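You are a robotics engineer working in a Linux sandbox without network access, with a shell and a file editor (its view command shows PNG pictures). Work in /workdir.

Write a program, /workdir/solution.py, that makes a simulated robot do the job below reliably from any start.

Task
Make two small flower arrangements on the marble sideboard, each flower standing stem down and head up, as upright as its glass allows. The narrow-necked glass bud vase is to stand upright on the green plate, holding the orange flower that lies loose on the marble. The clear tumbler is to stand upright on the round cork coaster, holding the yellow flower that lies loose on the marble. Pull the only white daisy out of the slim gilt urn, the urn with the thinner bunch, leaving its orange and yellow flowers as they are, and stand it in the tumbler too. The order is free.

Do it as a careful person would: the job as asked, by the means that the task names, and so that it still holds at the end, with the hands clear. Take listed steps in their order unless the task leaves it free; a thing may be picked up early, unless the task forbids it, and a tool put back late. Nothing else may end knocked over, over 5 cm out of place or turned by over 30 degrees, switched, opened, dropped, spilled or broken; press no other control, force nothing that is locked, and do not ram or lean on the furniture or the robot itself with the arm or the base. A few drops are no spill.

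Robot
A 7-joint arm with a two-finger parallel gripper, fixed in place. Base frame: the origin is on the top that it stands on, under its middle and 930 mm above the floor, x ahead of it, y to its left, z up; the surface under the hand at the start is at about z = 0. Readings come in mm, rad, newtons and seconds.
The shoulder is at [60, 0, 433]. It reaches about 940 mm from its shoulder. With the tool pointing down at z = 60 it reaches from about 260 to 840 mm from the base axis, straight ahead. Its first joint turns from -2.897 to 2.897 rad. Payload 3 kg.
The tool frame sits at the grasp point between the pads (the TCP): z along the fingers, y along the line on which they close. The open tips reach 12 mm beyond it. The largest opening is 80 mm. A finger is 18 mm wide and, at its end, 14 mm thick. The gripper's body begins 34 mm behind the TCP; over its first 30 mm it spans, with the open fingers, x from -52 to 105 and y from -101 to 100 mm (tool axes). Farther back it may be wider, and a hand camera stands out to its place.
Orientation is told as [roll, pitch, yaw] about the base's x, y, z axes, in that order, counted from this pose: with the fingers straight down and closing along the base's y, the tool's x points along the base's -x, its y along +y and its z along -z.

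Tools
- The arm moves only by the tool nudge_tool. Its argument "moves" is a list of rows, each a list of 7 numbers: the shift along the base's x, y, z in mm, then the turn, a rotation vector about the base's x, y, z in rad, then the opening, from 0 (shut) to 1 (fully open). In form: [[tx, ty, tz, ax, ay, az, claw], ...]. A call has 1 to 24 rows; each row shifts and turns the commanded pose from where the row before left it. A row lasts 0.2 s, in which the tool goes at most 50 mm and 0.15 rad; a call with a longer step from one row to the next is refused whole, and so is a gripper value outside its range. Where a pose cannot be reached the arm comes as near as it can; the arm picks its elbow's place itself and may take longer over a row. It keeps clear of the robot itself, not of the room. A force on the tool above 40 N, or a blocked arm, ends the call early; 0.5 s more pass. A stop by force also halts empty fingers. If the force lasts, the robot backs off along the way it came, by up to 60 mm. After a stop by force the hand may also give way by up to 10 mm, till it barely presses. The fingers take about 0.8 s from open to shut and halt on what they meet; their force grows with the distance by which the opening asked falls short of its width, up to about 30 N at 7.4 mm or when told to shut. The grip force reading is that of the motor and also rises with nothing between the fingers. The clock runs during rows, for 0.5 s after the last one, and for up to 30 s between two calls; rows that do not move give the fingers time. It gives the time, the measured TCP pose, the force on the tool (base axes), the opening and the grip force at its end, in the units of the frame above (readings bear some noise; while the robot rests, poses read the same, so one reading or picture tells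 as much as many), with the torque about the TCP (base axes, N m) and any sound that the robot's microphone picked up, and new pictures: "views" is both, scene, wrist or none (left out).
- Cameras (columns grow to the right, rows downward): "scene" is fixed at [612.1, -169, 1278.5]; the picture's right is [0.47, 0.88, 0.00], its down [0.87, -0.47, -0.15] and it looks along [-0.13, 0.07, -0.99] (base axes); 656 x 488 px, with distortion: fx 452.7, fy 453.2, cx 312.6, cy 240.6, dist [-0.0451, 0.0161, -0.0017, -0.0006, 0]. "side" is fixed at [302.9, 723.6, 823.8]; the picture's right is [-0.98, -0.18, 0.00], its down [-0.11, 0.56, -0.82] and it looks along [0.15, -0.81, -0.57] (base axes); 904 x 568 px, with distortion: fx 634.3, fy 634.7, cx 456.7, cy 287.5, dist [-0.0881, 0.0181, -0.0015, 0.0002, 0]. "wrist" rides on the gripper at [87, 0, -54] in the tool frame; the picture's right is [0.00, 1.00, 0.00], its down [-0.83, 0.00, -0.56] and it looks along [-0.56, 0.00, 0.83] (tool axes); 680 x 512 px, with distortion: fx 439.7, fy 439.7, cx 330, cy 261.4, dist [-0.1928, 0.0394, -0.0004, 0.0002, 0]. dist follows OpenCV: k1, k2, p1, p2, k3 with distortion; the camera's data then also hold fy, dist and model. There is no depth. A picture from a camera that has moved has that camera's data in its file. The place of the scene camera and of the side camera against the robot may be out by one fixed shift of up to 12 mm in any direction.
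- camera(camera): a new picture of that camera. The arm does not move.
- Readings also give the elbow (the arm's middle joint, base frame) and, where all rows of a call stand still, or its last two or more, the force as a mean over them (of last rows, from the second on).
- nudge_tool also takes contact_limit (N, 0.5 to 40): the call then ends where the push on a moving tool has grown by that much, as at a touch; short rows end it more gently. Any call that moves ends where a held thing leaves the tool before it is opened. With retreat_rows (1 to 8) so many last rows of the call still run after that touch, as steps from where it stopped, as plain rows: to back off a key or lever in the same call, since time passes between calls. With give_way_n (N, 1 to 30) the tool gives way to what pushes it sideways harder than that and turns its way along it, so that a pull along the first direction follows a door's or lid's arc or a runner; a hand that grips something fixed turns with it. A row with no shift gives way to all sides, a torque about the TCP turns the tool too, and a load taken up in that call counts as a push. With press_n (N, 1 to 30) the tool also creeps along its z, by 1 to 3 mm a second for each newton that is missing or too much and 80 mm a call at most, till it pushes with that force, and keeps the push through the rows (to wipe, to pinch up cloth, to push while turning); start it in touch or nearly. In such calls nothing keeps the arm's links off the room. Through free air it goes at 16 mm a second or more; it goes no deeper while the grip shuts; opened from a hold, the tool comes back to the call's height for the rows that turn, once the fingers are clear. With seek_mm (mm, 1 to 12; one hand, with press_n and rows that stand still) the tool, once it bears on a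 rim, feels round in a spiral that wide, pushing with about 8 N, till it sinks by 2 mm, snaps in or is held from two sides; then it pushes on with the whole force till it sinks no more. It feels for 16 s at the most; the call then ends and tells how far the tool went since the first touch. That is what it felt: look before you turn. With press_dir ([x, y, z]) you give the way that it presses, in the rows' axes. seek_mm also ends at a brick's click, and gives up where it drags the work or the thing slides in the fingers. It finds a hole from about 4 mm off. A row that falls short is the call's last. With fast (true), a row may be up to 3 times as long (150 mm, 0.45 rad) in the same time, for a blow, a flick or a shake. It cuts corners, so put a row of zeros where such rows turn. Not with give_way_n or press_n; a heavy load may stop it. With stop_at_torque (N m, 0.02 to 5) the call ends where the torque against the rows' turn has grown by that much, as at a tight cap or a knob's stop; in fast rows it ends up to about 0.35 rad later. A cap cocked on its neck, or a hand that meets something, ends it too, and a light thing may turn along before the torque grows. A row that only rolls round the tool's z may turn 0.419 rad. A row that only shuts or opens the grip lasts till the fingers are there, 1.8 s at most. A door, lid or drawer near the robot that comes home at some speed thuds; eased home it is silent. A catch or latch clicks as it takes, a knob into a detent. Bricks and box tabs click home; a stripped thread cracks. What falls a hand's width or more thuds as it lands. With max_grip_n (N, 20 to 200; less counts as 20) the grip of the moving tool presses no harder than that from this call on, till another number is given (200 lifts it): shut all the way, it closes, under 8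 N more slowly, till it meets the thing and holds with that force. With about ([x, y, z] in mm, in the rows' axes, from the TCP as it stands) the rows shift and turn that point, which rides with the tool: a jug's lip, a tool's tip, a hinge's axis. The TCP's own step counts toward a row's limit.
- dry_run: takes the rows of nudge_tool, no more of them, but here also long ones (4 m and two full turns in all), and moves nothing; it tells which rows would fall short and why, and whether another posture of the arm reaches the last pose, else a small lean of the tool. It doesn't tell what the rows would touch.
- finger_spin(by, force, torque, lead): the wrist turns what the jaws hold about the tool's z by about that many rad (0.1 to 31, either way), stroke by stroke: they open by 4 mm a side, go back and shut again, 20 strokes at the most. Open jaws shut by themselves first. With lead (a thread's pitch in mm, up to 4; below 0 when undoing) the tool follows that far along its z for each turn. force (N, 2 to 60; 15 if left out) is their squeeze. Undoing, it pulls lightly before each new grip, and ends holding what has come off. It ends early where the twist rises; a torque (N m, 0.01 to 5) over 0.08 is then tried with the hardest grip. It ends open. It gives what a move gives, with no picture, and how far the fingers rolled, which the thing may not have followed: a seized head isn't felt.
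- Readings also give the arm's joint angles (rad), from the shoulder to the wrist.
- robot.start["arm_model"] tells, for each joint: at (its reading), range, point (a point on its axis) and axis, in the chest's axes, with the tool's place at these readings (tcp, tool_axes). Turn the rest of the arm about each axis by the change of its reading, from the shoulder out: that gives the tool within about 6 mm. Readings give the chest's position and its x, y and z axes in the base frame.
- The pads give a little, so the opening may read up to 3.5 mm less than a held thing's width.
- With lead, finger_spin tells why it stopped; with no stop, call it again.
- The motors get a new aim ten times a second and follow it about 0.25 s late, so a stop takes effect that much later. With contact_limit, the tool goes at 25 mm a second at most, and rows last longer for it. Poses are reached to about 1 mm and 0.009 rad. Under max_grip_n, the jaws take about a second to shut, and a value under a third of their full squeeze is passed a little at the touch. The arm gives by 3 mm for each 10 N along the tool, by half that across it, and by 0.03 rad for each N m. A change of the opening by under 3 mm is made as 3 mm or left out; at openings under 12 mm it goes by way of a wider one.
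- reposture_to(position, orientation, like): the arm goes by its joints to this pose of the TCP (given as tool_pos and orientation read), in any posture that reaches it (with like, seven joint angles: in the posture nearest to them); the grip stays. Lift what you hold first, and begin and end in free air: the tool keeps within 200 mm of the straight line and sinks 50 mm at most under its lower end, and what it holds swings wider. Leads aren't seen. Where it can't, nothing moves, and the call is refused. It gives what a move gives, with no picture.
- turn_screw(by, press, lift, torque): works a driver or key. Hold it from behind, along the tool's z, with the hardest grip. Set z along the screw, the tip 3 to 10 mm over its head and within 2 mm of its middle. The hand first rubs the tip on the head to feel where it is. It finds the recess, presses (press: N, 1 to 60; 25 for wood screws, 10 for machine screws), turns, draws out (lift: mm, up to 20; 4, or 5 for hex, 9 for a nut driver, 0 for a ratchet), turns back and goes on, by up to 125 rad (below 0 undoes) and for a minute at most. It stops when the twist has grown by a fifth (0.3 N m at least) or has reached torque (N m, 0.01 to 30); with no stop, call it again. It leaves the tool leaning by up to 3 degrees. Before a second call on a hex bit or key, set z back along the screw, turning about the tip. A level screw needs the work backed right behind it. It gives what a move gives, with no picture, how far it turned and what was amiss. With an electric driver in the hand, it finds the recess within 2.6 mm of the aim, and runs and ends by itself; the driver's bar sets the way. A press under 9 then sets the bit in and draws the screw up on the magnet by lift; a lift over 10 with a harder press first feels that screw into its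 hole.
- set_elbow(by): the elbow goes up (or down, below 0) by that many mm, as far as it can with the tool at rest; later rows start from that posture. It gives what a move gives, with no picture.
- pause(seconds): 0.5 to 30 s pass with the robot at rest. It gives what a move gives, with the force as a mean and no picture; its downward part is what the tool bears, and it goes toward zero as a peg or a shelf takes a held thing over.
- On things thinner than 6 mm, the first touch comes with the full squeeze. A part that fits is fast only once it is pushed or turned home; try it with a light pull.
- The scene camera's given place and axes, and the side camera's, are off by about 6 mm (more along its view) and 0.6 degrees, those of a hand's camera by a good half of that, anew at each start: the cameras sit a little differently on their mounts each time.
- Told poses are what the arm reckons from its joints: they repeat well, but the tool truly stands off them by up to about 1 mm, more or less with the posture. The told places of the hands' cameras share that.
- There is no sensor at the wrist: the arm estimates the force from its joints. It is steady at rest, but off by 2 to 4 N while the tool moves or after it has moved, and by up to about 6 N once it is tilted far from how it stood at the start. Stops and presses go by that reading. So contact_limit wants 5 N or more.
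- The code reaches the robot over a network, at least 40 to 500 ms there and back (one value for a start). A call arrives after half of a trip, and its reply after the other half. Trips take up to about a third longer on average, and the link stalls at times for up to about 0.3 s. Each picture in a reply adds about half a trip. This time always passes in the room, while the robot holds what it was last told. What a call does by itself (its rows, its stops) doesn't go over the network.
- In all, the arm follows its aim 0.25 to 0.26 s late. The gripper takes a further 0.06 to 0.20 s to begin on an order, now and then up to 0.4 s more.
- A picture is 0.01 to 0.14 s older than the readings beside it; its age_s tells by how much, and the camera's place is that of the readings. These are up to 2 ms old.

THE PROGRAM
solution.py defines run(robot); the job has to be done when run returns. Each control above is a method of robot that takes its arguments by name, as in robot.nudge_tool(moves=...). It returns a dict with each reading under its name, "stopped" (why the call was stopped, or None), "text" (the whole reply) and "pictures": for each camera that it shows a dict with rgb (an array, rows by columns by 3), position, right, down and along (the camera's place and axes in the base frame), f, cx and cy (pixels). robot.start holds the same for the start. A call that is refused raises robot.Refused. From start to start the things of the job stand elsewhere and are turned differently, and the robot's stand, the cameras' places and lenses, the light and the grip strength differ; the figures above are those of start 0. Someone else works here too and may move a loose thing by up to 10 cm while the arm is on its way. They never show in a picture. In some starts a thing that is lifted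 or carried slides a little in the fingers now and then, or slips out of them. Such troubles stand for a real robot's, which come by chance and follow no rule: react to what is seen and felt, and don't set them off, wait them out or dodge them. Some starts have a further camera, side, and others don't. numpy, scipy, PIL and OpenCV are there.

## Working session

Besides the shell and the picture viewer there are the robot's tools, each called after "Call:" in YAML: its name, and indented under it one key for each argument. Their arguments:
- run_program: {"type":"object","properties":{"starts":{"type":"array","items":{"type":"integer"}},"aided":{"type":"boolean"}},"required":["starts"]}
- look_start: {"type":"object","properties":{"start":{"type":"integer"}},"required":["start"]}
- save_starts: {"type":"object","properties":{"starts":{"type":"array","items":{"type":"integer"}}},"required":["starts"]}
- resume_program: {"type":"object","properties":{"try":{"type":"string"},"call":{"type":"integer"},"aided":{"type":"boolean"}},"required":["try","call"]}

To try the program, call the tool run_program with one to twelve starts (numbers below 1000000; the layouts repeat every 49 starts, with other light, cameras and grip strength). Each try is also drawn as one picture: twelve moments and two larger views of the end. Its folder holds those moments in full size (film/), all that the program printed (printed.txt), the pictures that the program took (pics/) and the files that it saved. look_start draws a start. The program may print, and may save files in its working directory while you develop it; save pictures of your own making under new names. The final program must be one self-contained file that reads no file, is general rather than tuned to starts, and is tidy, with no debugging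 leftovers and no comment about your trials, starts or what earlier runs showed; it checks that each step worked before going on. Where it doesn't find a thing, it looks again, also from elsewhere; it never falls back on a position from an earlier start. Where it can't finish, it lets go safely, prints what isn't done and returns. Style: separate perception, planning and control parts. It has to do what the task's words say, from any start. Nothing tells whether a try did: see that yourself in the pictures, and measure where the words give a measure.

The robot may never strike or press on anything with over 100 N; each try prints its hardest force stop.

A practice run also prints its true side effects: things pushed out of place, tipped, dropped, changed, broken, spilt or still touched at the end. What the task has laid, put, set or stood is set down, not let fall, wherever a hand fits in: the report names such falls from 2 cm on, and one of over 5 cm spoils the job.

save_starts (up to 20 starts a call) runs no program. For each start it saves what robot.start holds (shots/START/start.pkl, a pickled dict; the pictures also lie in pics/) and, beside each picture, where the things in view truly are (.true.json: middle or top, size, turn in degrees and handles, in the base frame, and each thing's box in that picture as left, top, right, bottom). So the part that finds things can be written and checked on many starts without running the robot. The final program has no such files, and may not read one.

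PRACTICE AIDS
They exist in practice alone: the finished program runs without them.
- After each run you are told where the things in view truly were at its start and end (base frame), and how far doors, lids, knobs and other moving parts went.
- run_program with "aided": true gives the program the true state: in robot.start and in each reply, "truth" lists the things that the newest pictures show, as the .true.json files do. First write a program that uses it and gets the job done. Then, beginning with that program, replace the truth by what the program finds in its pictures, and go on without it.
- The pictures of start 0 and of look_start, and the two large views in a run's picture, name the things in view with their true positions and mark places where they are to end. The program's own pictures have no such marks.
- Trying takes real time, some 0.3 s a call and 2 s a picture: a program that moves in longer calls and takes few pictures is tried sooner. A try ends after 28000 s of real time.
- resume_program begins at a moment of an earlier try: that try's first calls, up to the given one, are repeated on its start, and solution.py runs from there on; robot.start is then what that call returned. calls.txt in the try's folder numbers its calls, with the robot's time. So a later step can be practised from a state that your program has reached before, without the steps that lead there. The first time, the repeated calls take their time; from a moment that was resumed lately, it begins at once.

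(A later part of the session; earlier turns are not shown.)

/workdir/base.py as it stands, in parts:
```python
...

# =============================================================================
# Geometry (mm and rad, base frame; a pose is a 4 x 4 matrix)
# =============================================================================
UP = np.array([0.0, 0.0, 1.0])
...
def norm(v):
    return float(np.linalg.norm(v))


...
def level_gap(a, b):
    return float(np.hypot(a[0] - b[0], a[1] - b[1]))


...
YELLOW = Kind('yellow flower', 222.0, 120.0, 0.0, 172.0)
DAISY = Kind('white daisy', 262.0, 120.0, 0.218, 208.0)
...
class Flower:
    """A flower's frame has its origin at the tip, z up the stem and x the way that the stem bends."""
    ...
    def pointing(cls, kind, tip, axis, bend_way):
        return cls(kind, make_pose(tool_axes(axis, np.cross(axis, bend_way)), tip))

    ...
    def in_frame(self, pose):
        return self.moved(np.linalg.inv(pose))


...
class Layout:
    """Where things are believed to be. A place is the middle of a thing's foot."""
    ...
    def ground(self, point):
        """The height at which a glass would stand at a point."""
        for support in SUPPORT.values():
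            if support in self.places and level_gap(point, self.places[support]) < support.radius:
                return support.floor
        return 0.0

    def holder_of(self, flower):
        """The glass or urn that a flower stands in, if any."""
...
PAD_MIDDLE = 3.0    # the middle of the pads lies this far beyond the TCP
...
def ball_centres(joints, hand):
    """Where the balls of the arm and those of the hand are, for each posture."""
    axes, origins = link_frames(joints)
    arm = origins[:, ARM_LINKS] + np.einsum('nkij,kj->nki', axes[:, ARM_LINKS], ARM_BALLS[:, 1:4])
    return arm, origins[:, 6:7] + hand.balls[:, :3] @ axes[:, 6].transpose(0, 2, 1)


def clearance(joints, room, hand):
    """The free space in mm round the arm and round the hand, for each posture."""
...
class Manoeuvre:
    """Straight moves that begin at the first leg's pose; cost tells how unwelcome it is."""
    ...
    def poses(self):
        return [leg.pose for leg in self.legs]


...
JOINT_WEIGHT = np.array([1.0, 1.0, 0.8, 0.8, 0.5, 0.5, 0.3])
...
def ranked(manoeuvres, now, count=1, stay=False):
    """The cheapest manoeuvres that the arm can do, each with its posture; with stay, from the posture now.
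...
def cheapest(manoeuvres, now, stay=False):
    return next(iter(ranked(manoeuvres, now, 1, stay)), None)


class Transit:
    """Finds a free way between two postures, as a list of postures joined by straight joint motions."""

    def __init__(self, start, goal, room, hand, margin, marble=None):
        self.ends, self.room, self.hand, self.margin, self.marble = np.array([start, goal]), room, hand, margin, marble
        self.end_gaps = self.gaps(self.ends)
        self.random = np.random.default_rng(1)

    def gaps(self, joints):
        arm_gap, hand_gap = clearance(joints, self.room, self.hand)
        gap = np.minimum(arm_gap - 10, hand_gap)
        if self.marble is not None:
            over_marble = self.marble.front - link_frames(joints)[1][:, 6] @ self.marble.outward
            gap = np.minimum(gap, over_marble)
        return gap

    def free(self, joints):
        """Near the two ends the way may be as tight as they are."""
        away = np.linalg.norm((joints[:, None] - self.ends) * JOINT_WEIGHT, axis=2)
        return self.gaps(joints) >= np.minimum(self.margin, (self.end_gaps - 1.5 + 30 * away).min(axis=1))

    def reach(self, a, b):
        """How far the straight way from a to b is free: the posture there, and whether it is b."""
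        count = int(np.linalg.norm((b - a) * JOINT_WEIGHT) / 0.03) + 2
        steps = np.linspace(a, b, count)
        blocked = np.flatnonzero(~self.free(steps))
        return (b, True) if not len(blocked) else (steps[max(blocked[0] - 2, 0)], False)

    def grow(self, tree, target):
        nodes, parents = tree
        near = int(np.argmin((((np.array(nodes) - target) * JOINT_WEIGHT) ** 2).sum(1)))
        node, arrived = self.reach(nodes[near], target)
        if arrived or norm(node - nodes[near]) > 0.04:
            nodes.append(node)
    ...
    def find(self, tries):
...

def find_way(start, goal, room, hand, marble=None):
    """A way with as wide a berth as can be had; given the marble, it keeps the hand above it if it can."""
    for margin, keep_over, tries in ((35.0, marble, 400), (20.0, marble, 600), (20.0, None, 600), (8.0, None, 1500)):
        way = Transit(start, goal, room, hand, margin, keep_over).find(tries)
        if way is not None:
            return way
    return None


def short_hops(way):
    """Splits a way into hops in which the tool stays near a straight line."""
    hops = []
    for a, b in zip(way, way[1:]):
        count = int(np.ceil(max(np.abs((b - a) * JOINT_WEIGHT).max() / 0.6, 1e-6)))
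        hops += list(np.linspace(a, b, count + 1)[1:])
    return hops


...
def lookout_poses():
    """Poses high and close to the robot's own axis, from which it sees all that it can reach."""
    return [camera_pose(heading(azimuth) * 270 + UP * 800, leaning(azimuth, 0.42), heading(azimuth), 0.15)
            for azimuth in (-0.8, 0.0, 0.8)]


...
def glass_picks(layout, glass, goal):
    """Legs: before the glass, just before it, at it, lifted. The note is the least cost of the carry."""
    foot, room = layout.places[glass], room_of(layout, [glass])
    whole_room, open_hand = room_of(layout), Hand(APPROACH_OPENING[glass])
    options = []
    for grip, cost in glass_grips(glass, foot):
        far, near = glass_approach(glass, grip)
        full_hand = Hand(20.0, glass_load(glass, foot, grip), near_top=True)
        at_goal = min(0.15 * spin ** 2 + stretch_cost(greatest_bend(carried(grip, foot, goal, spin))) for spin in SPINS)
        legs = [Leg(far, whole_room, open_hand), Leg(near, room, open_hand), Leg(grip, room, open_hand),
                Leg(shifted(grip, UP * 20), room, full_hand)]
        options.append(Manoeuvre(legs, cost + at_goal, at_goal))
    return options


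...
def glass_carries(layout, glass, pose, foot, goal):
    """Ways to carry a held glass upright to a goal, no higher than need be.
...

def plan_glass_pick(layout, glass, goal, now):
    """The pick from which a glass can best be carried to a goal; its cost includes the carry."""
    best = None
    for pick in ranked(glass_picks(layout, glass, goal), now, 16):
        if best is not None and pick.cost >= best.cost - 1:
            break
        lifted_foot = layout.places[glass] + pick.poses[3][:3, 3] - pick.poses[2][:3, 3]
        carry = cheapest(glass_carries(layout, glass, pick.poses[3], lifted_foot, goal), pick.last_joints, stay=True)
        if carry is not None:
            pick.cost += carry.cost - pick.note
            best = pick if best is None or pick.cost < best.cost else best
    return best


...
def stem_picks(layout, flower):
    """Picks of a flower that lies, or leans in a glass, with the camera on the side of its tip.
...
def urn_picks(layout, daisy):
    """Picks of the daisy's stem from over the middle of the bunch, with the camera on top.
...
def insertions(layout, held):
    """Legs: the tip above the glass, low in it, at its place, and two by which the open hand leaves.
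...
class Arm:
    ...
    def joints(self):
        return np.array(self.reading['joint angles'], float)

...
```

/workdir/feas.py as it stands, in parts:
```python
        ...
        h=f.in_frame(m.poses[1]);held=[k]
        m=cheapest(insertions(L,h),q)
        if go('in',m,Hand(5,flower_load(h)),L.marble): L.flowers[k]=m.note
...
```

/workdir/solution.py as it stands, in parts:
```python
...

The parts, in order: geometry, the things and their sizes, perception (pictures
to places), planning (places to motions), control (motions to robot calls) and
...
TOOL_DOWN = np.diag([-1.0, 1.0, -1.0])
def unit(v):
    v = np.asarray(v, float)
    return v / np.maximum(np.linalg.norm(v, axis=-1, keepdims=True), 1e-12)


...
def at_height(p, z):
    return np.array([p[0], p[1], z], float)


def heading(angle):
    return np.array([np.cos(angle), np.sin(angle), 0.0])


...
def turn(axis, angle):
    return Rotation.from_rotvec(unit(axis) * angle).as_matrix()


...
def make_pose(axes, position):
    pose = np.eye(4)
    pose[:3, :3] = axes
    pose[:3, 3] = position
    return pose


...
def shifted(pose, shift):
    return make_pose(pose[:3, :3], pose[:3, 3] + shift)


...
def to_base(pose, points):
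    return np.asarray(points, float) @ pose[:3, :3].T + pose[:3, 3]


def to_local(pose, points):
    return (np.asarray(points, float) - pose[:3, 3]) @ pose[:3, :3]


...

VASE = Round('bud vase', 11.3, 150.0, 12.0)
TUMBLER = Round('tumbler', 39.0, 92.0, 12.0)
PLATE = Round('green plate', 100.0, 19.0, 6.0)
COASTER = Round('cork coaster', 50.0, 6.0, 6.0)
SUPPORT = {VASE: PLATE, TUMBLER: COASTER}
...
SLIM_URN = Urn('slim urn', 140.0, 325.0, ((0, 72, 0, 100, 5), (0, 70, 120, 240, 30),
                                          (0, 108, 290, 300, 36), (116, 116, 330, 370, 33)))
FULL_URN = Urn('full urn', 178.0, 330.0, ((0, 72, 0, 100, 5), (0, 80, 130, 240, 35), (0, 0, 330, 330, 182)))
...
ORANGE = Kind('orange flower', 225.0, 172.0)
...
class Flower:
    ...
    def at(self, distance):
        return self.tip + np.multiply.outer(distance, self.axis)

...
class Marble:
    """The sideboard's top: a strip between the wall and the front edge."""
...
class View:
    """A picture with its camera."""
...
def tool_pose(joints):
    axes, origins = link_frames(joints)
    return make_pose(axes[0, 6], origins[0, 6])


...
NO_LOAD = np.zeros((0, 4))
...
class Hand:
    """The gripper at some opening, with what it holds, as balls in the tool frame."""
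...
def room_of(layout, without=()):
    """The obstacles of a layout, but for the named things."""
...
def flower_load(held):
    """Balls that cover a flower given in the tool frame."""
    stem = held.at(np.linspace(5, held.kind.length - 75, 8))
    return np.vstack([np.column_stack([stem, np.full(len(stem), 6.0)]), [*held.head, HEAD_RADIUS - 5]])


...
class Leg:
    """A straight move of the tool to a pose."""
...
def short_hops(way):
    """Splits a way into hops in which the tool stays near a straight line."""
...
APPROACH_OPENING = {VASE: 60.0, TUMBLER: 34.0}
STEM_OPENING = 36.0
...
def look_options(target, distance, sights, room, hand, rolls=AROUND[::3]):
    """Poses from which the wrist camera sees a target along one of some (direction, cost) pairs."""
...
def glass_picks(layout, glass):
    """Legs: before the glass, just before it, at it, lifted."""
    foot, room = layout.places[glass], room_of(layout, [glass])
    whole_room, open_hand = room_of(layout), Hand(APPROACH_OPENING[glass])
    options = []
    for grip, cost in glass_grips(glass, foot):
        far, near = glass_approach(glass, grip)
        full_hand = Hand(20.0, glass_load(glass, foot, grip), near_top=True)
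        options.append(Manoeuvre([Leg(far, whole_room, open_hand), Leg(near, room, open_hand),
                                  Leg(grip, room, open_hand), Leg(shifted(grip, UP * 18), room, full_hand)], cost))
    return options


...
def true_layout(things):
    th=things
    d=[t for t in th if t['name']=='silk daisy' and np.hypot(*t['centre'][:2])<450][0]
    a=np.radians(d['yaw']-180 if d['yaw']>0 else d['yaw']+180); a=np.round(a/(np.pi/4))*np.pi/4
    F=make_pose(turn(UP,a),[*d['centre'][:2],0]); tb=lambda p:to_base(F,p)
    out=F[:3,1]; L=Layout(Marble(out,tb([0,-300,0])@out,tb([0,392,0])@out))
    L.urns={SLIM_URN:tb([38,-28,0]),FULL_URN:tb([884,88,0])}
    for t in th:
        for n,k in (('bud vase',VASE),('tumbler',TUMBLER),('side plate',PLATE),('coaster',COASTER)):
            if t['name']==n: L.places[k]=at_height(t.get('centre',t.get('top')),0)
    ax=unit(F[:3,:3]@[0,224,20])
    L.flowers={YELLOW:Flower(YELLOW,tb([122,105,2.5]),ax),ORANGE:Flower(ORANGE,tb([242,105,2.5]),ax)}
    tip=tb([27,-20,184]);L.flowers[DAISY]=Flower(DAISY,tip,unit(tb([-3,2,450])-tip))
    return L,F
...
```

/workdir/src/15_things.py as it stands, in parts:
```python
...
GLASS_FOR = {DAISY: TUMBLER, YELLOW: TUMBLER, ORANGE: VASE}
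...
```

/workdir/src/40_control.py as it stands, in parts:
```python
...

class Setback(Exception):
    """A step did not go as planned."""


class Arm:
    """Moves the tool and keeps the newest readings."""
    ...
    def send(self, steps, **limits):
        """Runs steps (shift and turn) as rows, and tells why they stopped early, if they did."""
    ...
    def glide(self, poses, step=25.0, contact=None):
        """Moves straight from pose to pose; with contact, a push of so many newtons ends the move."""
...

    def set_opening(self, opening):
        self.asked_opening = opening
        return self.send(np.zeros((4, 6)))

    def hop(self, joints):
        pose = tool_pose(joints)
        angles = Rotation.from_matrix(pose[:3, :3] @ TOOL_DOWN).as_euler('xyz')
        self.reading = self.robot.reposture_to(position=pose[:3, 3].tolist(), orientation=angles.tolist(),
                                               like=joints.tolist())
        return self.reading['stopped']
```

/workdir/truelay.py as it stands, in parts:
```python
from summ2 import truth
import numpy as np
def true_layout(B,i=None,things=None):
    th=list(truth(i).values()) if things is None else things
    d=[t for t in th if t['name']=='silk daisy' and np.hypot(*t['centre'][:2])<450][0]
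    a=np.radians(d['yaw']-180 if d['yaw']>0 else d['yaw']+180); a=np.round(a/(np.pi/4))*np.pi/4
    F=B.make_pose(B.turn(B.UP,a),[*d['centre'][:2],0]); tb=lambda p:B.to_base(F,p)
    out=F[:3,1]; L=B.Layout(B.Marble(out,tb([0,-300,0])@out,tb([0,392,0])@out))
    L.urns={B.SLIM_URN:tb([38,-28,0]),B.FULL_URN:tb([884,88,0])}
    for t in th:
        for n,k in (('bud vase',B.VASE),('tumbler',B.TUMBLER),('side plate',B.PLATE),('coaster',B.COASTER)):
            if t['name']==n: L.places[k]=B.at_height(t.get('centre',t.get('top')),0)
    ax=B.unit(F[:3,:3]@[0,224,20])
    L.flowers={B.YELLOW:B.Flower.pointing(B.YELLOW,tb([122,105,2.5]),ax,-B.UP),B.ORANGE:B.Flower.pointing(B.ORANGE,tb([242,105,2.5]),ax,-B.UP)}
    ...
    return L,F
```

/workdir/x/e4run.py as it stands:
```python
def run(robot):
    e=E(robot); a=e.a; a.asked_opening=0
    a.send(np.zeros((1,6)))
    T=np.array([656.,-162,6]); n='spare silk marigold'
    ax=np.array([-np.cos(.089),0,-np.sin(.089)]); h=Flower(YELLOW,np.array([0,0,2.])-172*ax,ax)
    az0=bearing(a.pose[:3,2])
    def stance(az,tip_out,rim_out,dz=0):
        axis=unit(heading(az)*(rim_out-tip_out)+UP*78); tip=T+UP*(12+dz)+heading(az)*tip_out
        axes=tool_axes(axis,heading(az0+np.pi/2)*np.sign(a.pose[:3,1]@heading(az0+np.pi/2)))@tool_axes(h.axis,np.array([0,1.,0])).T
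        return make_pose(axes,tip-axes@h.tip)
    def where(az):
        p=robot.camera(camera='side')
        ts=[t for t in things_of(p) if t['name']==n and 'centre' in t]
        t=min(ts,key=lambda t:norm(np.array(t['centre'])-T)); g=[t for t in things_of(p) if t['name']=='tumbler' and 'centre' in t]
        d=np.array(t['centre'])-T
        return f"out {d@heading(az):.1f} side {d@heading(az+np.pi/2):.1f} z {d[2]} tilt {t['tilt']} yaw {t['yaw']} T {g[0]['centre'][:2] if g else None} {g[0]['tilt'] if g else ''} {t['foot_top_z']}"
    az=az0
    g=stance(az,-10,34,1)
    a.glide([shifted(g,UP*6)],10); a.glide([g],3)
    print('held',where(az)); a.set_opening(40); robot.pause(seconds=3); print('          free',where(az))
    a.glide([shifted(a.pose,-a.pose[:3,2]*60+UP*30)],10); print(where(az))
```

```bash
cd /workdir; df -h . | tail -1; python3 - <<'EOF'
p='src/34_search.py';s=open(p).read()
a=s.index("class Transit:");b=s.index("    def reach(self, a, b):")
s=s[:a]+'''class Transit:
    """Finds a free way between two postures, as a list of postures joined by straight joint motions.

    The way keeps three gaps: to the room, to the marble's top, and to its front edge from within.
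    """

    EASE = np.array([30.0, 150.0, 100.0])   # near its ends a way may be as tight as they are

    def __init__(self, start, goal, room, hand, marble, wanted):
        self.ends, self.room, self.hand, self.marble = np.array([start, goal]), room, hand, marble
        self.wanted, self.end_gaps = np.array(wanted), self.gaps(self.ends)
        self.random = np.random.default_rng(1)

    def gaps(self, joints):
        arm_gap, hand_gap = clearance(joints, self.room, self.hand)
        tool = ball_centres(joints, self.hand)[1]
        height = (tool[..., 2] - self.hand.balls[:, 3]).min(axis=1)
        within = np.zeros(len(joints)) if self.marble is None else self.marble.front - tool[:, -1] @ self.marble.outward
        return np.column_stack([np.minimum(arm_gap - 10, hand_gap), height, within])

    def free(self, joints):
        away = np.linalg.norm((joints[:, None] - self.ends) * JOINT_WEIGHT, axis=2)[..., None]
        needed = np.minimum(self.wanted, (self.end_gaps - 1.5 + self.EASE * away).min(axis=1))
        return (self.gaps(joints) >= needed).all(axis=1)

'''+s[b:]
a=s.index("def find_way(");b=s.index("def short_hops")
s=s[:a]+'''def find_way(start, goal, room, hand, marble=None):
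    """A way with as wide a berth as can be had; given the marble, it keeps the hand above it if it can."""
    for wanted, tries in (((35, 175, 40), 400), ((20, 100, 20), 600), ((20, 0, -np.inf), 600), ((8, 0, -np.inf), 1500)):
        way = Transit(start, goal, room, hand, marble, wanted).find(tries)
        if way is not None:
            return way
    return None


'''+s[b:]
open(p,'w').write(s)

p='src/36_moves.py';s=open(p).read()
a=s.index("def plan_glass_pick(");b=s.index("# =============================================================================\n# Planning: moving a flower")
s=s[:a]+'''def plan_glass_pick(layout, glass, goal, now):
    """The pick from which a glass can best be carried to a goal."""
    def carry(pick):
        lifted_foot = layout.places[glass] + pick.poses[3][:3, 3] - pick.poses[2][:3, 3]
        return cheapest(glass_carries(layout, glass, pick.poses[3], lifted_foot, goal), pick.last_joints, stay=True)
    return best_with_sequel(ranked(glass_picks(layout, glass, goal), now, 16), carry)


'''+s[b:]
s=s.replace("options.append(Manoeuvre(legs, cost + at_goal, at_goal))","options.append(Manoeuvre(legs, cost + at_goal / 2))")
s=s.replace('''"""Legs: before the glass, just before it, at it, lifted. The note is the least cost of the carry."""''','''"""Legs: before the glass, just before it, at it, lifted."""''')
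s=s.rstrip()+'''


def plan_insertion(layout, held, now):
    """The best way to stand a held flower in its glass; the daisy leaves room for the yellow flower."""
    def yellow_insertion(option):
        later = Layout(layout.marble, layout.urns, layout.places, {**layout.flowers, DAISY: option.note})
        in_hand = Flower.pointing(YELLOW, [YELLOW.hold, 0, PAD_MIDDLE], [-1.0, 0, 0], UP)
        return cheapest(insertions(later, in_hand), option.last_joints)
    options = insertions(layout, held)
    if held.kind is DAISY and YELLOW in layout.flowers and layout.holder_of(layout.flowers[YELLOW]) is None:
        return best_with_sequel(ranked(options, now, 10), yellow_insertion, 2.0) or cheapest(options, now)
    return cheapest(options, now)


'''
open(p,'w').write(s)
p='src/34_search.py';s=open(p).read()
s=s.replace('''class Transit:''','''def best_with_sequel(options, sequel_of, fair_cost=1.0):
    """Of some ranked manoeuvres, the one that costs least together with what has to follow it."""
    best, least = None, np.inf
    for option in options:
        if option.cost + fair_cost >= least:
            break
        sequel = sequel_of(option)
        if sequel is not None and option.cost + sequel.cost < least:
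            best, least = option, option.cost + sequel.cost
    return best


class Transit:''',1)
open(p,'w').write(s)
EOF
sed -i 's/m=cheapest(insertions(L,h),q)/m=plan_insertion(L,h,q)/' feas.py
cat src/[0-4]*.py > base.py; (python3 feas.py $(seq 0 24) > f1.txt &  python3 feas.py $(seq 25 48) > f2.txt; wait); cat f1.txt f2.txt | cut -c7-
```

```text
/dev/vda        252G  2.0G   80G   3% /
0: vase 1.0 h40 tumb 1.7 h40 whit 2.2 in 0.4 yell 0.7 in 2.5 oran 0.7 in 1.8 T 9
1: vase 0.5 h40 tumb 1.3 h40 whit 2.2 in 0.4 yell 0.7 in 2.1 oran 0.4 in 1.7 T 8
2: vase 0.5 h40 tumb 0.1 h40 whit 2.1 in 0.3 yell 0.7 in 2.7 oran 0.5 in 1.5 T 7
3: vase 1.6 h40 tumb 1.4 h40 whit 2.0 in 0.4 yell 4.3 in 2.3 oran 0.8 in 1.7 T 10
4: vase 1.5 h40 tumb 0.7 h40 whit 2.2 in 0.6 yell 4.1 in 2.7 oran 0.7 in 1.6 T 12
5: vase 1.2 h40 tumb 0.6 h40 whit 2.1 in 0.3 yell 0.7 in 2.4 oran 0.4 in 1.7 T 8
6: vase 0.3 h40 tumb 0.1 h40 whit 2.0 in 0.3 yell 0.7 in 1.6 oran 0.5 in 1.9 T 9
7: vase 1.4 h40 tumb 0.3 h40 whit 2.1 in 0.6 yell 0.7 in 1.6 oran 0.5 in 1.7 T 8
8: vase 0.4 h40 tumb 0.8 h40 whit 2.2 in 0.4 yell 1.1 in 2.0 oran 0.4 in 1.7 T 8
9: vase 1.7 h40 tumb 1.8 h40 whit 2.0 in 0.3 yell 0.7 in 1.6 oran 0.5 in 1.7 T 8
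10: vase 0.3 h40 tumb 0.4 h40 whit 2.2 in 0.4 yell 0.8 in 1.5 oran 0.5 in 1.7 T 8
11: vase 0.4 h40 tumb 0.2 h40 whit 2.1 in 0.3 yell 0.7 in 2.7 oran 0.6 in 1.7 T 8
12: vase 0.4 h40 tumb 0.1 h40 whit 2.0 in 0.3 yell 1.1 in 1.4 oran 0.5 in 1.7 T 9
13: vase 1.0 h40 tumb 0.2 h40 whit 2.0 in 0.5 yell 4.3 in 1.7 oran 0.7 in 1.7 T 11
14: vase 0.8 h40 tumb 0.7 h40 whit 2.1 in 0.4 yell 0.7 in 1.4 oran 0.5 in 1.7 T 8
15: vase 0.4 h40 tumb 1.5 h40 whit 2.2 in 0.3 yell 0.7 in 1.6 oran 0.5 in 1.7 T 8
16: vase 0.7 h40 tumb 1.4 h40 whit 2.1 in 0.4 yell 0.8 in 1.6 oran 0.3 in 1.3 T 7
17: vase 0.3 h40 tumb 0.6 h40 whit 2.2 in 0.3 yell 0.7 in 1.8 oran 0.5 in 1.7 T 8
18: vase 0.4 h40 tumb 0.3 h40 whit 2.1 in 0.3 yell 0.7 in 2.7 oran 0.5 in 1.4 T 8
19: vase 0.7 h40 tumb 1.9 h40 whit 2.2 in 0.4 yell 0.7 in 2.3 oran 0.5 in 1.7 T 8
20: vase 0.2 h40 tumb 0.3 h40 whit 2.1 in 0.3 yell 1.2 in 1.6 oran 0.6 in 1.8 T 8
21: vase 0.5 h40 tumb 0.6 h40 whit 2.2 in 0.3 yell 0.7 in 1.3 oran 0.8 in 2.2 T 10
22: vase 1.5 h40 tumb 0.2 h40 whit 2.1 in 0.4 yell 1.1 in 1.8 oran 0.3 in 1.7 T 8
23: vase 0.5 h40 tumb 0.4 h40 whit 2.2 in 0.3 yell 0.8 in 2.2 oran 0.4 in 1.7 T 8
24: vase 2.3 h40 tumb 0.2 h40 whit 2.1 in 0.3 yell 0.6 in 2.0 oran 2.8 in 1.8 T 9
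25: vase 0.3 h40 tumb 0.9 h40 whit 2.0 in 0.5 yell 4.3 in 1.4 oran 0.7 in 1.8 T 11
26: vase 1.7 h40 tumb 0.4 h40 whit 2.2 in 0.3 yell 0.7 in 2.1 oran 0.4 in 1.6 T 8
27: vase 0.4 h40 tumb 0.1 h40 whit 2.1 in 0.3 yell 0.7 in 1.6 oran 0.5 in 1.7 T 7
28: vase 1.6 h40 tumb 2.7 h40 whit 2.1 in 0.3 yell 0.8 in 1.6 oran 0.5 in 1.7 T 7
29: vase 0.6 h40 tumb 1.7 h40 whit 2.1 in 0.7 yell 0.7 in 2.2 oran 0.4 in 1.7 T 8
30: vase 0.4 h40 tumb 0.4 h40 whit 2.1 in 0.3 yell 0.7 in 2.9 oran 0.5 in 1.7 T 8
31: vase 0.4 h40 tumb 0.2 h40 whit 2.1 in 0.3 yell 0.7 in 2.9 oran 0.5 in 1.7 T 8
32: vase 0.4 h40 tumb 1.9 h40 whit 2.2 in 0.3 yell 0.8 in 1.7 oran 0.4 in 1.8 T 8
33: vase 1.5 h40 tumb 1.2 h40 whit 2.1 in 0.4 yell 4.2 in 1.6 oran 0.7 in 1.7 T 10
34: vase 0.5 h40 tumb 0.7 h40 whit 2.0 in 0.4 yell 4.3 in 1.5 oran 0.6 in 1.8 T 11
35: vase 0.4 h40 tumb 0.3 h40 whit 2.1 in 0.5 yell 0.8 in 2.0 oran 0.5 in 1.7 T 8
36: vase 0.4 h40 tumb 0.1 h40 whit 2.1 in 0.3 yell 0.7 in 2.2 oran 0.4 in 1.6 T 8
37: vase 0.7 h40 tumb 1.5 h40 whit 2.2 in 0.4 yell 0.7 in 3.1 oran 0.4 in 1.8 T 9
38: vase 1.6 h40 tumb 0.2 h40 whit 2.1 in 0.3 yell 0.7 in 2.4 oran 0.5 in 1.8 T 8
39: vase 1.6 h40 tumb 0.2 h40 whit 2.1 in 0.3 yell 0.7 in 2.4 oran 0.5 in 1.6 T 8
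40: vase 0.3 h40 tumb 2.0 h40 whit 2.1 in 0.5 yell 4.3 in 2.3 oran 0.7 in 1.9 T 12
41: vase 1.3 h40 tumb 3.0 h80 whit 2.1 in 0.3 yell 0.8 in 2.1 oran 0.4 in 1.6 T 9
42: vase 0.7 h40 tumb 1.3 h40 whit 2.1 in 0.4 yell 4.2 in 1.4 oran 0.7 in 1.8 T 11
43: vase 0.3 h40 tumb 0.9 h40 whit 2.2 in 0.4 yell 0.6 in 1.6 oran 0.5 in 1.7 T 8
44: vase 0.4 h40 tumb 0.5 h40 whit 2.1 in 0.3 yell 0.8 in 2.5 oran 0.5 in 1.7 T 8
45: vase 0.5 h40 tumb 1.7 h40 whit 2.2 in 0.3 yell 0.7 in 1.5 oran 0.5 in 1.6 T 7
46: vase 0.6 h40 tumb 0.8 h40 whit 2.2 in 0.3 yell 0.6 in 2.0 oran 0.5 in 1.7 T 8
47: vase 1.0 h40 tumb 4.2 h40 whit 2.2 in 0.3 yell 2.6 in 4.6 oran 0.4 in 5.8 T 14
48: vase 1.2 h40 tumb 2.5 h40 whit 2.2 in 0.3 yell 2.6 in 4.2 oran 0.4 in 1.6 T 8
```

```bash
cd /workdir; python3 - <<'EOF'
p='src/40_control.py';s=open(p).read()
a=s.index("    def set_opening(")
s=s[:a]+'''    def move(self, poses, step=25.0, contact=None):
        """Like glide, where nothing should end the move early."""
        stop = self.glide(poses, step, contact)
        if stop:
            raise Setback(f'a move ended early ({stop})')

    def touch(self, pose):
        """Moves towards a pose till something is met, and tells how far short of it that was."""
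        stop = self.glide([pose], 2.5, TOUCH_FORCE)
        return norm(pose[:3, 3] - self.pose[:3, 3]) if stop else None

    def set_opening(self, opening):
        if opening != self.asked_opening:
            self.asked_opening = opening
            self.send(np.zeros((3, 6)))

    def hop(self, joints):
        pose = tool_pose(joints)
        angles = Rotation.from_matrix(pose[:3, :3] @ TOOL_DOWN).as_euler('xyz')
        try:
            self.reading = self.robot.reposture_to(position=pose[:3, 3].tolist(), orientation=angles.tolist(),
                                                   like=joints.tolist())
        except self.robot.Refused:
            return self.glide([tool_pose(q) for q in np.linspace(self.joints, joints, 7)[1:]], 40.0)
        return self.reading['stopped']

    def travel(self, way):
        for joints in short_hops(way):
            stop = self.hop(joints)
            if stop:
                raise Setback(f'a move ended early ({stop})')

    def picture(self, camera):
        return self.robot.camera(camera=camera)['pictures'][camera]


'''
s=s.replace('''class Setback(''','''TOUCH_FORCE, BUMP_FORCE = 6.0, 9.0


class Setback(''')
open(p,'w').write(s)
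EOF
cat > x/job0.py <<'EOF'
import pickle,time
np.set_printoptions(precision=1,suppress=True,linewidth=200)
NAMES={'bud vase':VASE,'tumbler':TUMBLER,'side plate':PLATE,'coaster':COASTER}
def things_of(r):
    t=r['truth']
    return t['things'] if isinstance(t,dict) else t
class Job:
    def __init__(s,robot):
        s.robot=robot; s.arm=Arm(robot); s.log=[]; s.true={}; s.spares=None; s.held=None; s.load=NO_LOAD; s.held_thing=None
        s.note(things_of(robot.start))
        d=s.true['silk daisy']; a=np.radians(d['yaw']-180 if d['yaw']>0 else d['yaw']+180); a=np.round(a/(np.pi/4))*np.pi/4
        s.F=F=make_pose(turn(UP,a),[*d['centre'][:2],0]); tb=lambda p:to_base(F,p); out=F[:3,1]
        s.layout=L=Layout(Marble(out,tb([0,-300,0])@out,tb([0,392,0])@out))
        L.urns={SLIM_URN:tb([38,-28,0]),FULL_URN:tb([884,88,0])}
        L.flowers[DAISY]=Flower.pointing(DAISY,tb([25,-20,184]),unit(F[:3,:3]@[-.013,.01,1]),F[:3,:3]@heading(np.radians(142)))
        s.spares={YELLOW:dict(centre=tb([122,219,13])),ORANGE:dict(centre=tb([242,219,13]))}
        s.note(things_of(robot.start))
    def note(s,things):
        sp=[t for t in things if t['name']=='spare silk marigold']
        for t in things:
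            if t['name'] in NAMES and ('centre' in t or t['name'] in('side plate','coaster')) or (t['name']=='silk daisy' and (s.spares is not None or np.hypot(*t['centre'][:2])<450) and t['size'][2]>265 and t['size'][0]==51):
                s.change(t['name'],t)
        if s.spares:
            for t in sp:
                k=s.held_thing if (s.held_thing in s.spares and norm(np.array(t['centre'])-s.arm.pose[:3,3])<75) else min([k for k in s.spares if k is not s.held_thing or len(sp)==2],key=lambda k:norm(np.array(t['centre'])-s.spares[k]['centre']))
                s.spares[k]=t; s.change(k.name,t)
    def change(s,name,t):
        old=s.true.get(name); s.true[name]=t
        c=lambda t:np.array(t.get('centre',t.get('top')))
        mine=s.held_thing is not None and (NAMES.get(name) is s.held_thing or name==s.held_thing.name or (name=='silk daisy' and s.held_thing is DAISY))
        if mine: print(f'      in hand {name}: {to_local(s.arm.pose,c(t))} tilt {t.get("tilt")} at {c(t)}')
        elif old is not None and norm(c(old)-c(t))>2.5: print(f'      CHANGED {name}: {c(old)} -> {c(t)} tilt {t.get("tilt")} yaw {old["yaw"]} -> {t["yaw"]}')
    def shot(s,label,camera='wrist'):
        r=s.robot.camera(camera=camera); p=r['pictures'][camera]; a=s.arm.reading
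        print(f"[{label}] t {a['time_s']:.0f} pos {s.arm.pose[:3,3]} open {a['opening']} Fz {a['ft_force'][2]}")
        s.note(things_of(r))
        s.log.append(dict(label=label,camera=camera,position=list(p['position']),pose=s.arm.pose,opening=s.arm.opening,true=dict(s.true),F=s.F,held=None if s.held is None else s.held.frame))
        return View(p)
    def refresh(s):
        L=s.layout
        for n,k in NAMES.items():
            t=s.true[n]; c=np.array(t.get('centre',t.get('top')),float)
            L.places[k]=at_height(c,0 if k not in SUPPORT else L.ground(c))
            if t.get('tilt',0)>30: print('TOPPLED',n); raise StopIteration
        for k,t in s.spares.items():
            if t.get('tilt',0)>70:
                ax=unit(heading(np.radians(t['yaw']-90))*224+UP*20)
                L.flowers[k]=Flower.pointing(k,at_height(np.array(t['centre'])-ax*114.5,2.5),ax,-UP)
    def hand(s): return Hand(max(s.arm.asked_opening,5),s.load)
    def go_to(s,m):
        if m is None: raise Setback('no plan')
        room=room_of(s.layout,[s.held_thing])
        way=find_way(s.arm.joints,m.joints,room,s.hand(),s.layout.marble if s.held_thing else None)
        if way is None: raise Setback('no way')
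        s.arm.travel(way)
        d=np.abs(s.arm.joints-m.joints).max()
        if d>0.15: print('   posture off',round(d,2))
    def look(s,label,target,distance,tilts,ignore=(),unlike=()):
        s.go_to(cheapest(look_options(s.layout,target,distance,s.hand(),tilts,ignore,unlike),s.arm.joints))
        return s.shot(label)
    def survey(s):
        room=room_of(s.layout)
        for k,pose in enumerate(lookout_poses()):
            s.go_to(cheapest([Manoeuvre([Leg(pose,room,s.hand())])],s.arm.joints))
            s.shot(f'lookout{k}')
            if k!=1: s.shot(f'scene{k}','scene')
        s.refresh()
    def move_glass(s,glass):
        L,arm=s.layout,s.arm; sup=SUPPORT[glass]; g=glass.name
        goal=L.places[sup]+UP*sup.floor; foot=L.places[glass]
        pick=plan_glass_pick(L,glass,goal,arm.joints)
        arm.set_opening(APPROACH_OPENING[glass]); s.go_to(pick)
        for k in (0,1):
            arm.move([pick.poses[k]],15); s.shot(f'{g} approach{k}'); s.refresh()
            if level_gap(L.places[glass],foot)>6: raise Setback('glass moved')
        arm.move([pick.poses[2]],5,BUMP_FORCE); s.shot(f'{g} at')
        arm.set_opening(0); s.held_thing=glass; grip=arm.pose; s.shot(f'{g} shut')
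        if arm.opening<3: raise Setback('missed')
        arm.move([pick.poses[3]],8); s.shot(f'{g} lifted')
        for attempt in range(3):
            pose=arm.pose; f=to_base(pose,to_local(grip,foot))
            carry=cheapest(glass_carries(L,glass,pose,f,goal),arm.joints,stay=True)
            if carry is None: raise Setback('no carry')
            arm.move(carry.poses[1:-3],20); s.shot(f'{g} over'); s.refresh()
            new=L.places[sup]+UP*sup.floor
            if level_gap(new,goal)<4: break
            goal=new
        down=carry.poses[-3]
        short=arm.touch(shifted(down,-UP*6)); print('   touch',short); s.shot(f'{g} down')
        s.held_thing=None; arm.set_opening(APPROACH_OPENING[glass])
        arm.move(carry.poses[-2:],10); s.shot(f'{g} left'); s.refresh()
    def measure_glass(s,glass):
        views=[]
        for k in range(2):
            views.append(s.look(f'{glass.name} look{k}',s.layout.places[glass]+UP*glass.height,250,[(0.3,0),(0.55,0.3),(0.8,1)],[glass],views))
        s.refresh()
    def move_flower(s,kind):
        L,arm=s.layout,s.arm; glass=GLASS_FOR[kind]; n=kind.name
        arm.set_opening(STEM_OPENING); s.measure_glass(glass)
        f=L.flowers[kind]; views=[]
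        if kind is DAISY:
            for k,tilts in enumerate(([(0.3,0),(0.55,0.3)],[(1.0,0),(0.8,0.5)])): views.append(s.look(f'{n} look{k}',f.head,230,tilts,[kind,SLIM_URN],views))
        else: s.look(f'{n} look',f.at(125),330,[(0,0),(0.3,0.2),(0.6,1)],[kind])
        s.refresh(); f=L.flowers[kind]
        pick=cheapest(urn_picks(L,f) if kind is DAISY else stem_picks(L,f),arm.joints)
        s.go_to(pick); s.shot(f'{n} approach'); s.refresh()
        if norm(L.flowers[kind].tip-f.tip)>4: raise Setback('flower moved')
        arm.move([pick.poses[1]],5,BUMP_FORCE); s.shot(f'{n} at')
        arm.set_opening(0); s.held_thing=kind; s.held=f.in_frame(arm.pose); s.load=flower_load(s.held); s.shot(f'{n} shut')
        arm.move(pick.poses[2:3],6); arm.move(pick.poses[3:],15); s.shot(f'{n} lifted'); s.shot(f'{n} lifted scene','scene')
        ins=plan_insertion(L,s.held,arm.joints); s.go_to(ins); s.shot(f'{n} above'); s.shot(f'{n} above scene','scene'); s.refresh()
        arm.move(ins.poses[:2],5,BUMP_FORCE); arm.move([shifted(ins.poses[2],UP*6)],4,BUMP_FORCE)
        short=arm.touch(shifted(ins.poses[2],-UP*6)); print('   touch',short); s.shot(f'{n} down')
        arm.set_opening(STEM_OPENING); s.held_thing=s.held=None; s.load=NO_LOAD; L.flowers[kind]=ins.note
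        arm.move(ins.poses[3:],8); s.shot(f'{n} left')
        views=[]
        for k in range(2): views.append(s.look(f'{n} check{k}',L.places[glass]+UP*150,370,[(0.9,0),(0.7,0.5),(1.1,0.5)],[glass,*GLASS_FOR],views))
    def run(s):
        s.survey()
        steps=[(s.move_glass,VASE),(s.move_glass,TUMBLER),(s.move_flower,DAISY),(s.move_flower,YELLOW),(s.move_flower,ORANGE)]
        for step,what in steps:
            for attempt in range(3):
                try: step(what); break
                except Setback as e:
                    print('SETBACK',what.name,e,'|',s.arm.reading['text'][-300:]); was=s.held_thing
                    s.shot('setback'); s.shot('setback scene','scene'); s.held_thing=s.held=None; s.load=NO_LOAD
                    s.arm.set_opening(40); s.arm.glide([shifted(s.arm.pose,UP*70)],10,9); s.survey()
                    if was in GLASS_FOR: break
        s.survey()
def run(robot):
    j=Job(robot)
    try: j.run()
    except StopIteration: pass
    finally: pickle.dump(j.log,open('log.pkl','wb'))
EOF
cat src/[0-4]*.py x/job0.py > solution.py; python3 -c "import solution"
```

```text
(no output)
```

Call:
run_program:
  starts: [1,2]
  aided: true

```text
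start 1: the program ran to its end; ended at 311 s after 201 calls; force stops 0; side effects: none; picture: runs/016_start1/film.png
truly, at the start (base frame, mm): spare silk marigold middle [480.0, -16.0, 13.0], turned 180.0 degrees; bud vase top [487.0, -188.0, 12.0], turned 88.0 degrees; bud vase middle [487.0, -188.0, 75.0], turned 88.0 degrees; side plate top [712.0, -17.0, 6.0], turned 103.0 degrees; tumbler middle [902.0, -102.0, 46.0], turned -102.0 degrees; coaster top [691.0, -234.0, 6.0], turned 20.0 degrees; silk daisy middle [238.0, -235.0, 319.0], turned -180.0 degrees; tumbler top [902.0, -102.0, 12.0], turned -102.0 degrees; spare silk marigold middle [360.0, -16.0, 13.0], turned 180.0 degrees; silk marigold middle [323.0, -192.0, 289.0], turned -180.0 degrees; silk marigold middle [250.0, -178.0, 278.0], turned 180.0 degrees; silk marigold middle [343.0, -226.0, 288.0], turned 180.0 degrees; silk marigold middle [276.0, -180.0, 251.0], turned 180.0 degrees; silk marigold middle [350.0, -216.0, 251.0], turned 180.0 degrees; silk marigold middle [223.0, -184.0, 252.0], turned 179.0 degrees; silk marigold middle [353.0, -293.0, 282.0], turned -180.0 degrees
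truly, at the end (base frame, mm): spare silk marigold middle [703.0, -11.0, 119.0], turned 55.0 degrees; bud vase top [719.0, -26.0, 18.0], turned 90.0 degrees; bud vase middle [719.0, -26.0, 81.0], turned 90.0 degrees; side plate top [712.0, -17.0, 6.0], turned 103.0 degrees; tumbler middle [689.0, -231.0, 52.0], turned -75.0 degrees; coaster top [691.0, -234.0, 6.0], turned 20.0 degrees; silk daisy middle [760.0, -279.0, 107.0], turned 13.0 degrees; tumbler top [689.0, -231.0, 18.0], turned -75.0 degrees; spare silk marigold middle [655.0, -256.0, 109.0], turned 14.0 degrees
truly, parts that move: silver drawer slides from 0 (shut) to 400 (open) mm: 0 at the start, 0 to 0 on the way, 0 at the end; drawer key turns from 0 (shut) to 90 (open) degrees: -0 at the start, -0 to -0 on the way, -0 at the end; silver drawer ring turns from 0 (shut) to 120 (open) degrees: 0 at the start, 0 to 0 on the way, 0 at the end
  6.] tilt None yaw 20.0 -> 20.0
      CHANGED side plate: [712. -17.   6.] -> [712. -17.  10.] tilt 0 yaw 103.0 -> 103.0
      CHANGED coaster: [ 691. -234.    6.] -> [ 691. -234.    3.] tilt 0 yaw 20.0 -> 20.0
      in hand orange flower: [56.9  0.   2.7] tilt 85 at [480. -15.  83.]
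[orange flower above] t 254 pos [710.  -16.4 356. ] open 1.6 Fz 1.7
      CHANGED side plate: [712. -17.  10.] -> [712. -17.   6.] tilt None yaw 103.0 -> 103.0
      CHANGED coaster: [ 691. -234.    3.] -> [ 691. -234.    6.] tilt None yaw 20.0 -> 20.0
      in hand orange flower: [61.  -0.2 -5.4] tilt 9 at [705. -14. 295.]
[orange flower above scene] t 254 pos [710.  -16.4 356. ] open 1.6 Fz 1.7
      in hand orange flower: [61.  -0.2 -5.4] tilt 9 at [705. -14. 295.]
   touch None
[orange flower down] t 265 pos [710.8 -16.4 184.1] open 1.6 Fz 3.0
      CHANGED bud vase: [712. -18.  81.] -> [719. -26.  81.] tilt 0 yaw 87.0 -> 90.0
      CHANGED side plate: [712. -17.   6.] -> [712. -17.  10.] tilt 0 yaw 103.0 -> 103.0
      CHANGED coaster: [ 691. -234.    6.] -> [ 691. -234.    3.] tilt 0 yaw 20.0 -> 20.0
      in hand orange flower: [61.1 -0.5 -7.6] tilt 10 at [704. -13. 123.]
[orange flower left] t 269 pos [649.4  17.5 189.7] open 32.5 Fz -0.2
      CHANGED side plate: [712. -17.  10.] -> [712. -17.   6.] tilt None yaw 103.0 -> 103.0
      CHANGED coaster: [ 691. -234.    3.] -> [ 691. -234.    6.] tilt None yaw 20.0 -> 20.0
      CHANGED side plate: [712. -17.   6.] -> [712. -17.  10.] tilt 0 yaw 103.0 -> 103.0
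      CHANGED coaster: [ 691. -234.    6.] -> [ 691. -234.    3.] tilt 0 yaw 20.0 -> 20.0
      CHANGED orange flower: [704. -13. 123.] -> [703. -11. 119.] tilt 11 yaw 55.0 -> 55.0
[orange flower check0] t 278 pos [644.9 172.1 360. ] open 32.5 Fz 0.9
      CHANGED side plate: [712. -17.  10.] -> [712. -17.   6.] tilt None yaw 103.0 -> 103.0
      CHANGED coaster: [ 691. -234.    3.] -> [ 691. -234.    6.] tilt None yaw 20.0 -> 20.0
      CHANGED side plate: [712. -17.   6.] -> [712. -17.  10.] tilt 0 yaw 103.0 -> 103.0
[orange flower check1] t 286 pos [758.1 165.8 372.2] open 32.5 Fz 0.5
      CHANGED side plate: [712. -17.  10.] -> [712. -17.   6.] tilt None yaw 103.0 -> 103.0
[lookout0] t 297 pos [ 173.5 -256.6  721.8] open 32.5 Fz 1.9
[scene0] t 297 pos [ 173.5 -256.6  721.8] open 32.5 Fz 1.9
[lookout1] t 301 pos [305.2 -56.  721.6] open 32.5 Fz 1.7
[lookout2] t 310 pos [251.9 180.4 721.6] open 32.5 Fz 1.6
[scene2] t 310 pos [251.9 180.4 721.6] open 32.5 Fz 1.6

start 2: the program ran to its end; ended at 365 s after 196 calls; force stops 0; side effects: spare flower leans, it doesn't stand upright; picture: runs/016_start2/film.png
truly, at the start (base frame, mm): spare silk marigold middle [364.0, -315.0, 13.0], turned 135.0 degrees; bud vase top [245.0, -445.0, 12.0], turned 155.0 degrees; bud vase middle [245.0, -445.0, 75.0], turned 155.0 degrees; side plate top [588.0, -462.0, 6.0], turned 44.0 degrees; tumbler middle [509.0, -668.0, 46.0], turned -55.0 degrees; coaster top [366.0, -622.0, 6.0], turned 179.0 degrees; silk daisy middle [38.0, -299.0, 319.0], turned 135.0 degrees; tumbler top [509.0, -668.0, 12.0], turned -55.0 degrees; spare silk marigold middle [279.0, -230.0, 13.0], turned 135.0 degrees
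truly, at the end (base frame, mm): spare silk marigold middle [589.0, -462.0, 133.0], turned 72.0 degrees; bud vase top [587.0, -460.0, 18.0], turned -155.0 degrees; bud vase middle [587.0, -460.0, 81.0], turned -155.0 degrees; side plate top [588.0, -462.0, 6.0], turned 44.0 degrees; tumbler middle [396.0, -577.0, 52.0], turned -74.0 degrees; coaster top [367.0, -622.0, 6.0], turned 179.0 degrees; silk daisy middle [475.0, -549.0, 93.0], turned 57.0 degrees; tumbler top [392.0, -582.0, 18.0], turned -74.0 degrees; spare silk marigold middle [372.0, -538.0, 104.0], turned 8.0 degrees
truly, parts that move: drawer key turns from 0 (shut) to 90 (open) degrees: -0 at the start, -0 to -0 on the way, -0 at the end; silver drawer slides from 0 (shut) to 400 (open) mm: 0 at the start, 0 to 0 on the way, 0 at the end; silver drawer ring turns from 0 (shut) to 120 (open) degrees: 0 at the start, 0 to 0 on the way, 0 at the end; candle drawer ring turns from 0 (shut) to 120 (open) degrees: 0 at the start, 0 to 0 on the way, 0 at the end
w 179.0 -> 179.0
      CHANGED side plate: [ 588. -462.    6.] -> [ 588. -462.   10.] tilt 0 yaw 44.0 -> 44.0
      CHANGED coaster: [ 367. -622.    6.] -> [ 367. -622.    3.] tilt 0 yaw 179.0 -> 179.0
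      in hand orange flower: [57.2  0.5  2.6] tilt 85 at [ 363. -314.   83.]
[orange flower above] t 308 pos [ 584.4 -459.1  356.7] open 1.3 Fz -0.7
      CHANGED side plate: [ 588. -462.   10.] -> [ 588. -462.    6.] tilt None yaw 44.0 -> 44.0
      CHANGED coaster: [ 367. -622.    3.] -> [ 367. -622.    6.] tilt None yaw 179.0 -> 179.0
      in hand orange flower: [57.7 -1.7  1. ] tilt 0 at [ 585. -461.  299.]
      CHANGED yellow flower: [ 374. -535.  104.] -> [ 371. -538.  104.] tilt 44 yaw 51.0 -> 8.0
[orange flower above scene] t 308 pos [ 584.4 -459.1  356.7] open 1.3 Fz -0.7
      in hand orange flower: [57.7 -1.7  1. ] tilt 0 at [ 585. -461.  299.]
   touch 5.554240055819403
[orange flower down] t 321 pos [ 585.8 -459.9  189.2] open 1.3 Fz 4.3
      CHANGED side plate: [ 588. -462.    6.] -> [ 588. -462.   10.] tilt 0 yaw 44.0 -> 44.0
      in hand orange flower: [57.2 -1.2  0.8] tilt 0 at [ 586. -461.  132.]
[orange flower left] t 326 pos [ 517.  -441.7  190. ] open 32.2 Fz 0.4
      CHANGED side plate: [ 588. -462.   10.] -> [ 588. -462.    6.] tilt None yaw 44.0 -> 44.0
      CHANGED silk daisy: [ 474. -542.   93.] -> [ 475. -549.   93.] tilt 48 yaw 71.0 -> 57.0
      CHANGED side plate: [ 588. -462.    6.] -> [ 588. -462.   10.] tilt 0 yaw 44.0 -> 44.0
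      CHANGED coaster: [ 367. -622.    6.] -> [ 367. -622.    3.] tilt 0 yaw 179.0 -> 179.0
      CHANGED orange flower: [ 586. -461.  132.] -> [ 589. -462.  133.] tilt 3 yaw 72.0 -> 72.0
[orange flower check0] t 333 pos [ 396.5 -392.7  360.5] open 32.2 Fz -1.5
      CHANGED side plate: [ 588. -462.   10.] -> [ 588. -462.    6.] tilt None yaw 44.0 -> 44.0
      CHANGED coaster: [ 367. -622.    3.] -> [ 367. -622.    6.] tilt None yaw 179.0 -> 179.0
[orange flower check1] t 341 pos [ 623.3 -215.5  302.6] open 32.2 Fz 0.0
      CHANGED side plate: [ 588. -462.    6.] -> [ 588. -462.   10.] tilt 0 yaw 44.0 -> 44.0
[lookout0] t 350 pos [ 173.  -257.2  721.2] open 32.2 Fz -0.2
      CHANGED side plate: [ 588. -462.   10.] -> [ 588. -462.    6.] tilt None yaw 44.0 -> 44.0
[scene0] t 350 pos [ 173.  -257.2  721.2] open 32.2 Fz -0.2
[lookout1] t 354 pos [305.4 -54.9 721.1] open 32.2 Fz -0.1
[lookout2] t 364 pos [251.8 180.9 721.2] open 32.2 Fz -0.3
[scene2] t 364 pos [251.8 180.9 721.2] open 32.2 Fz -0.3
```

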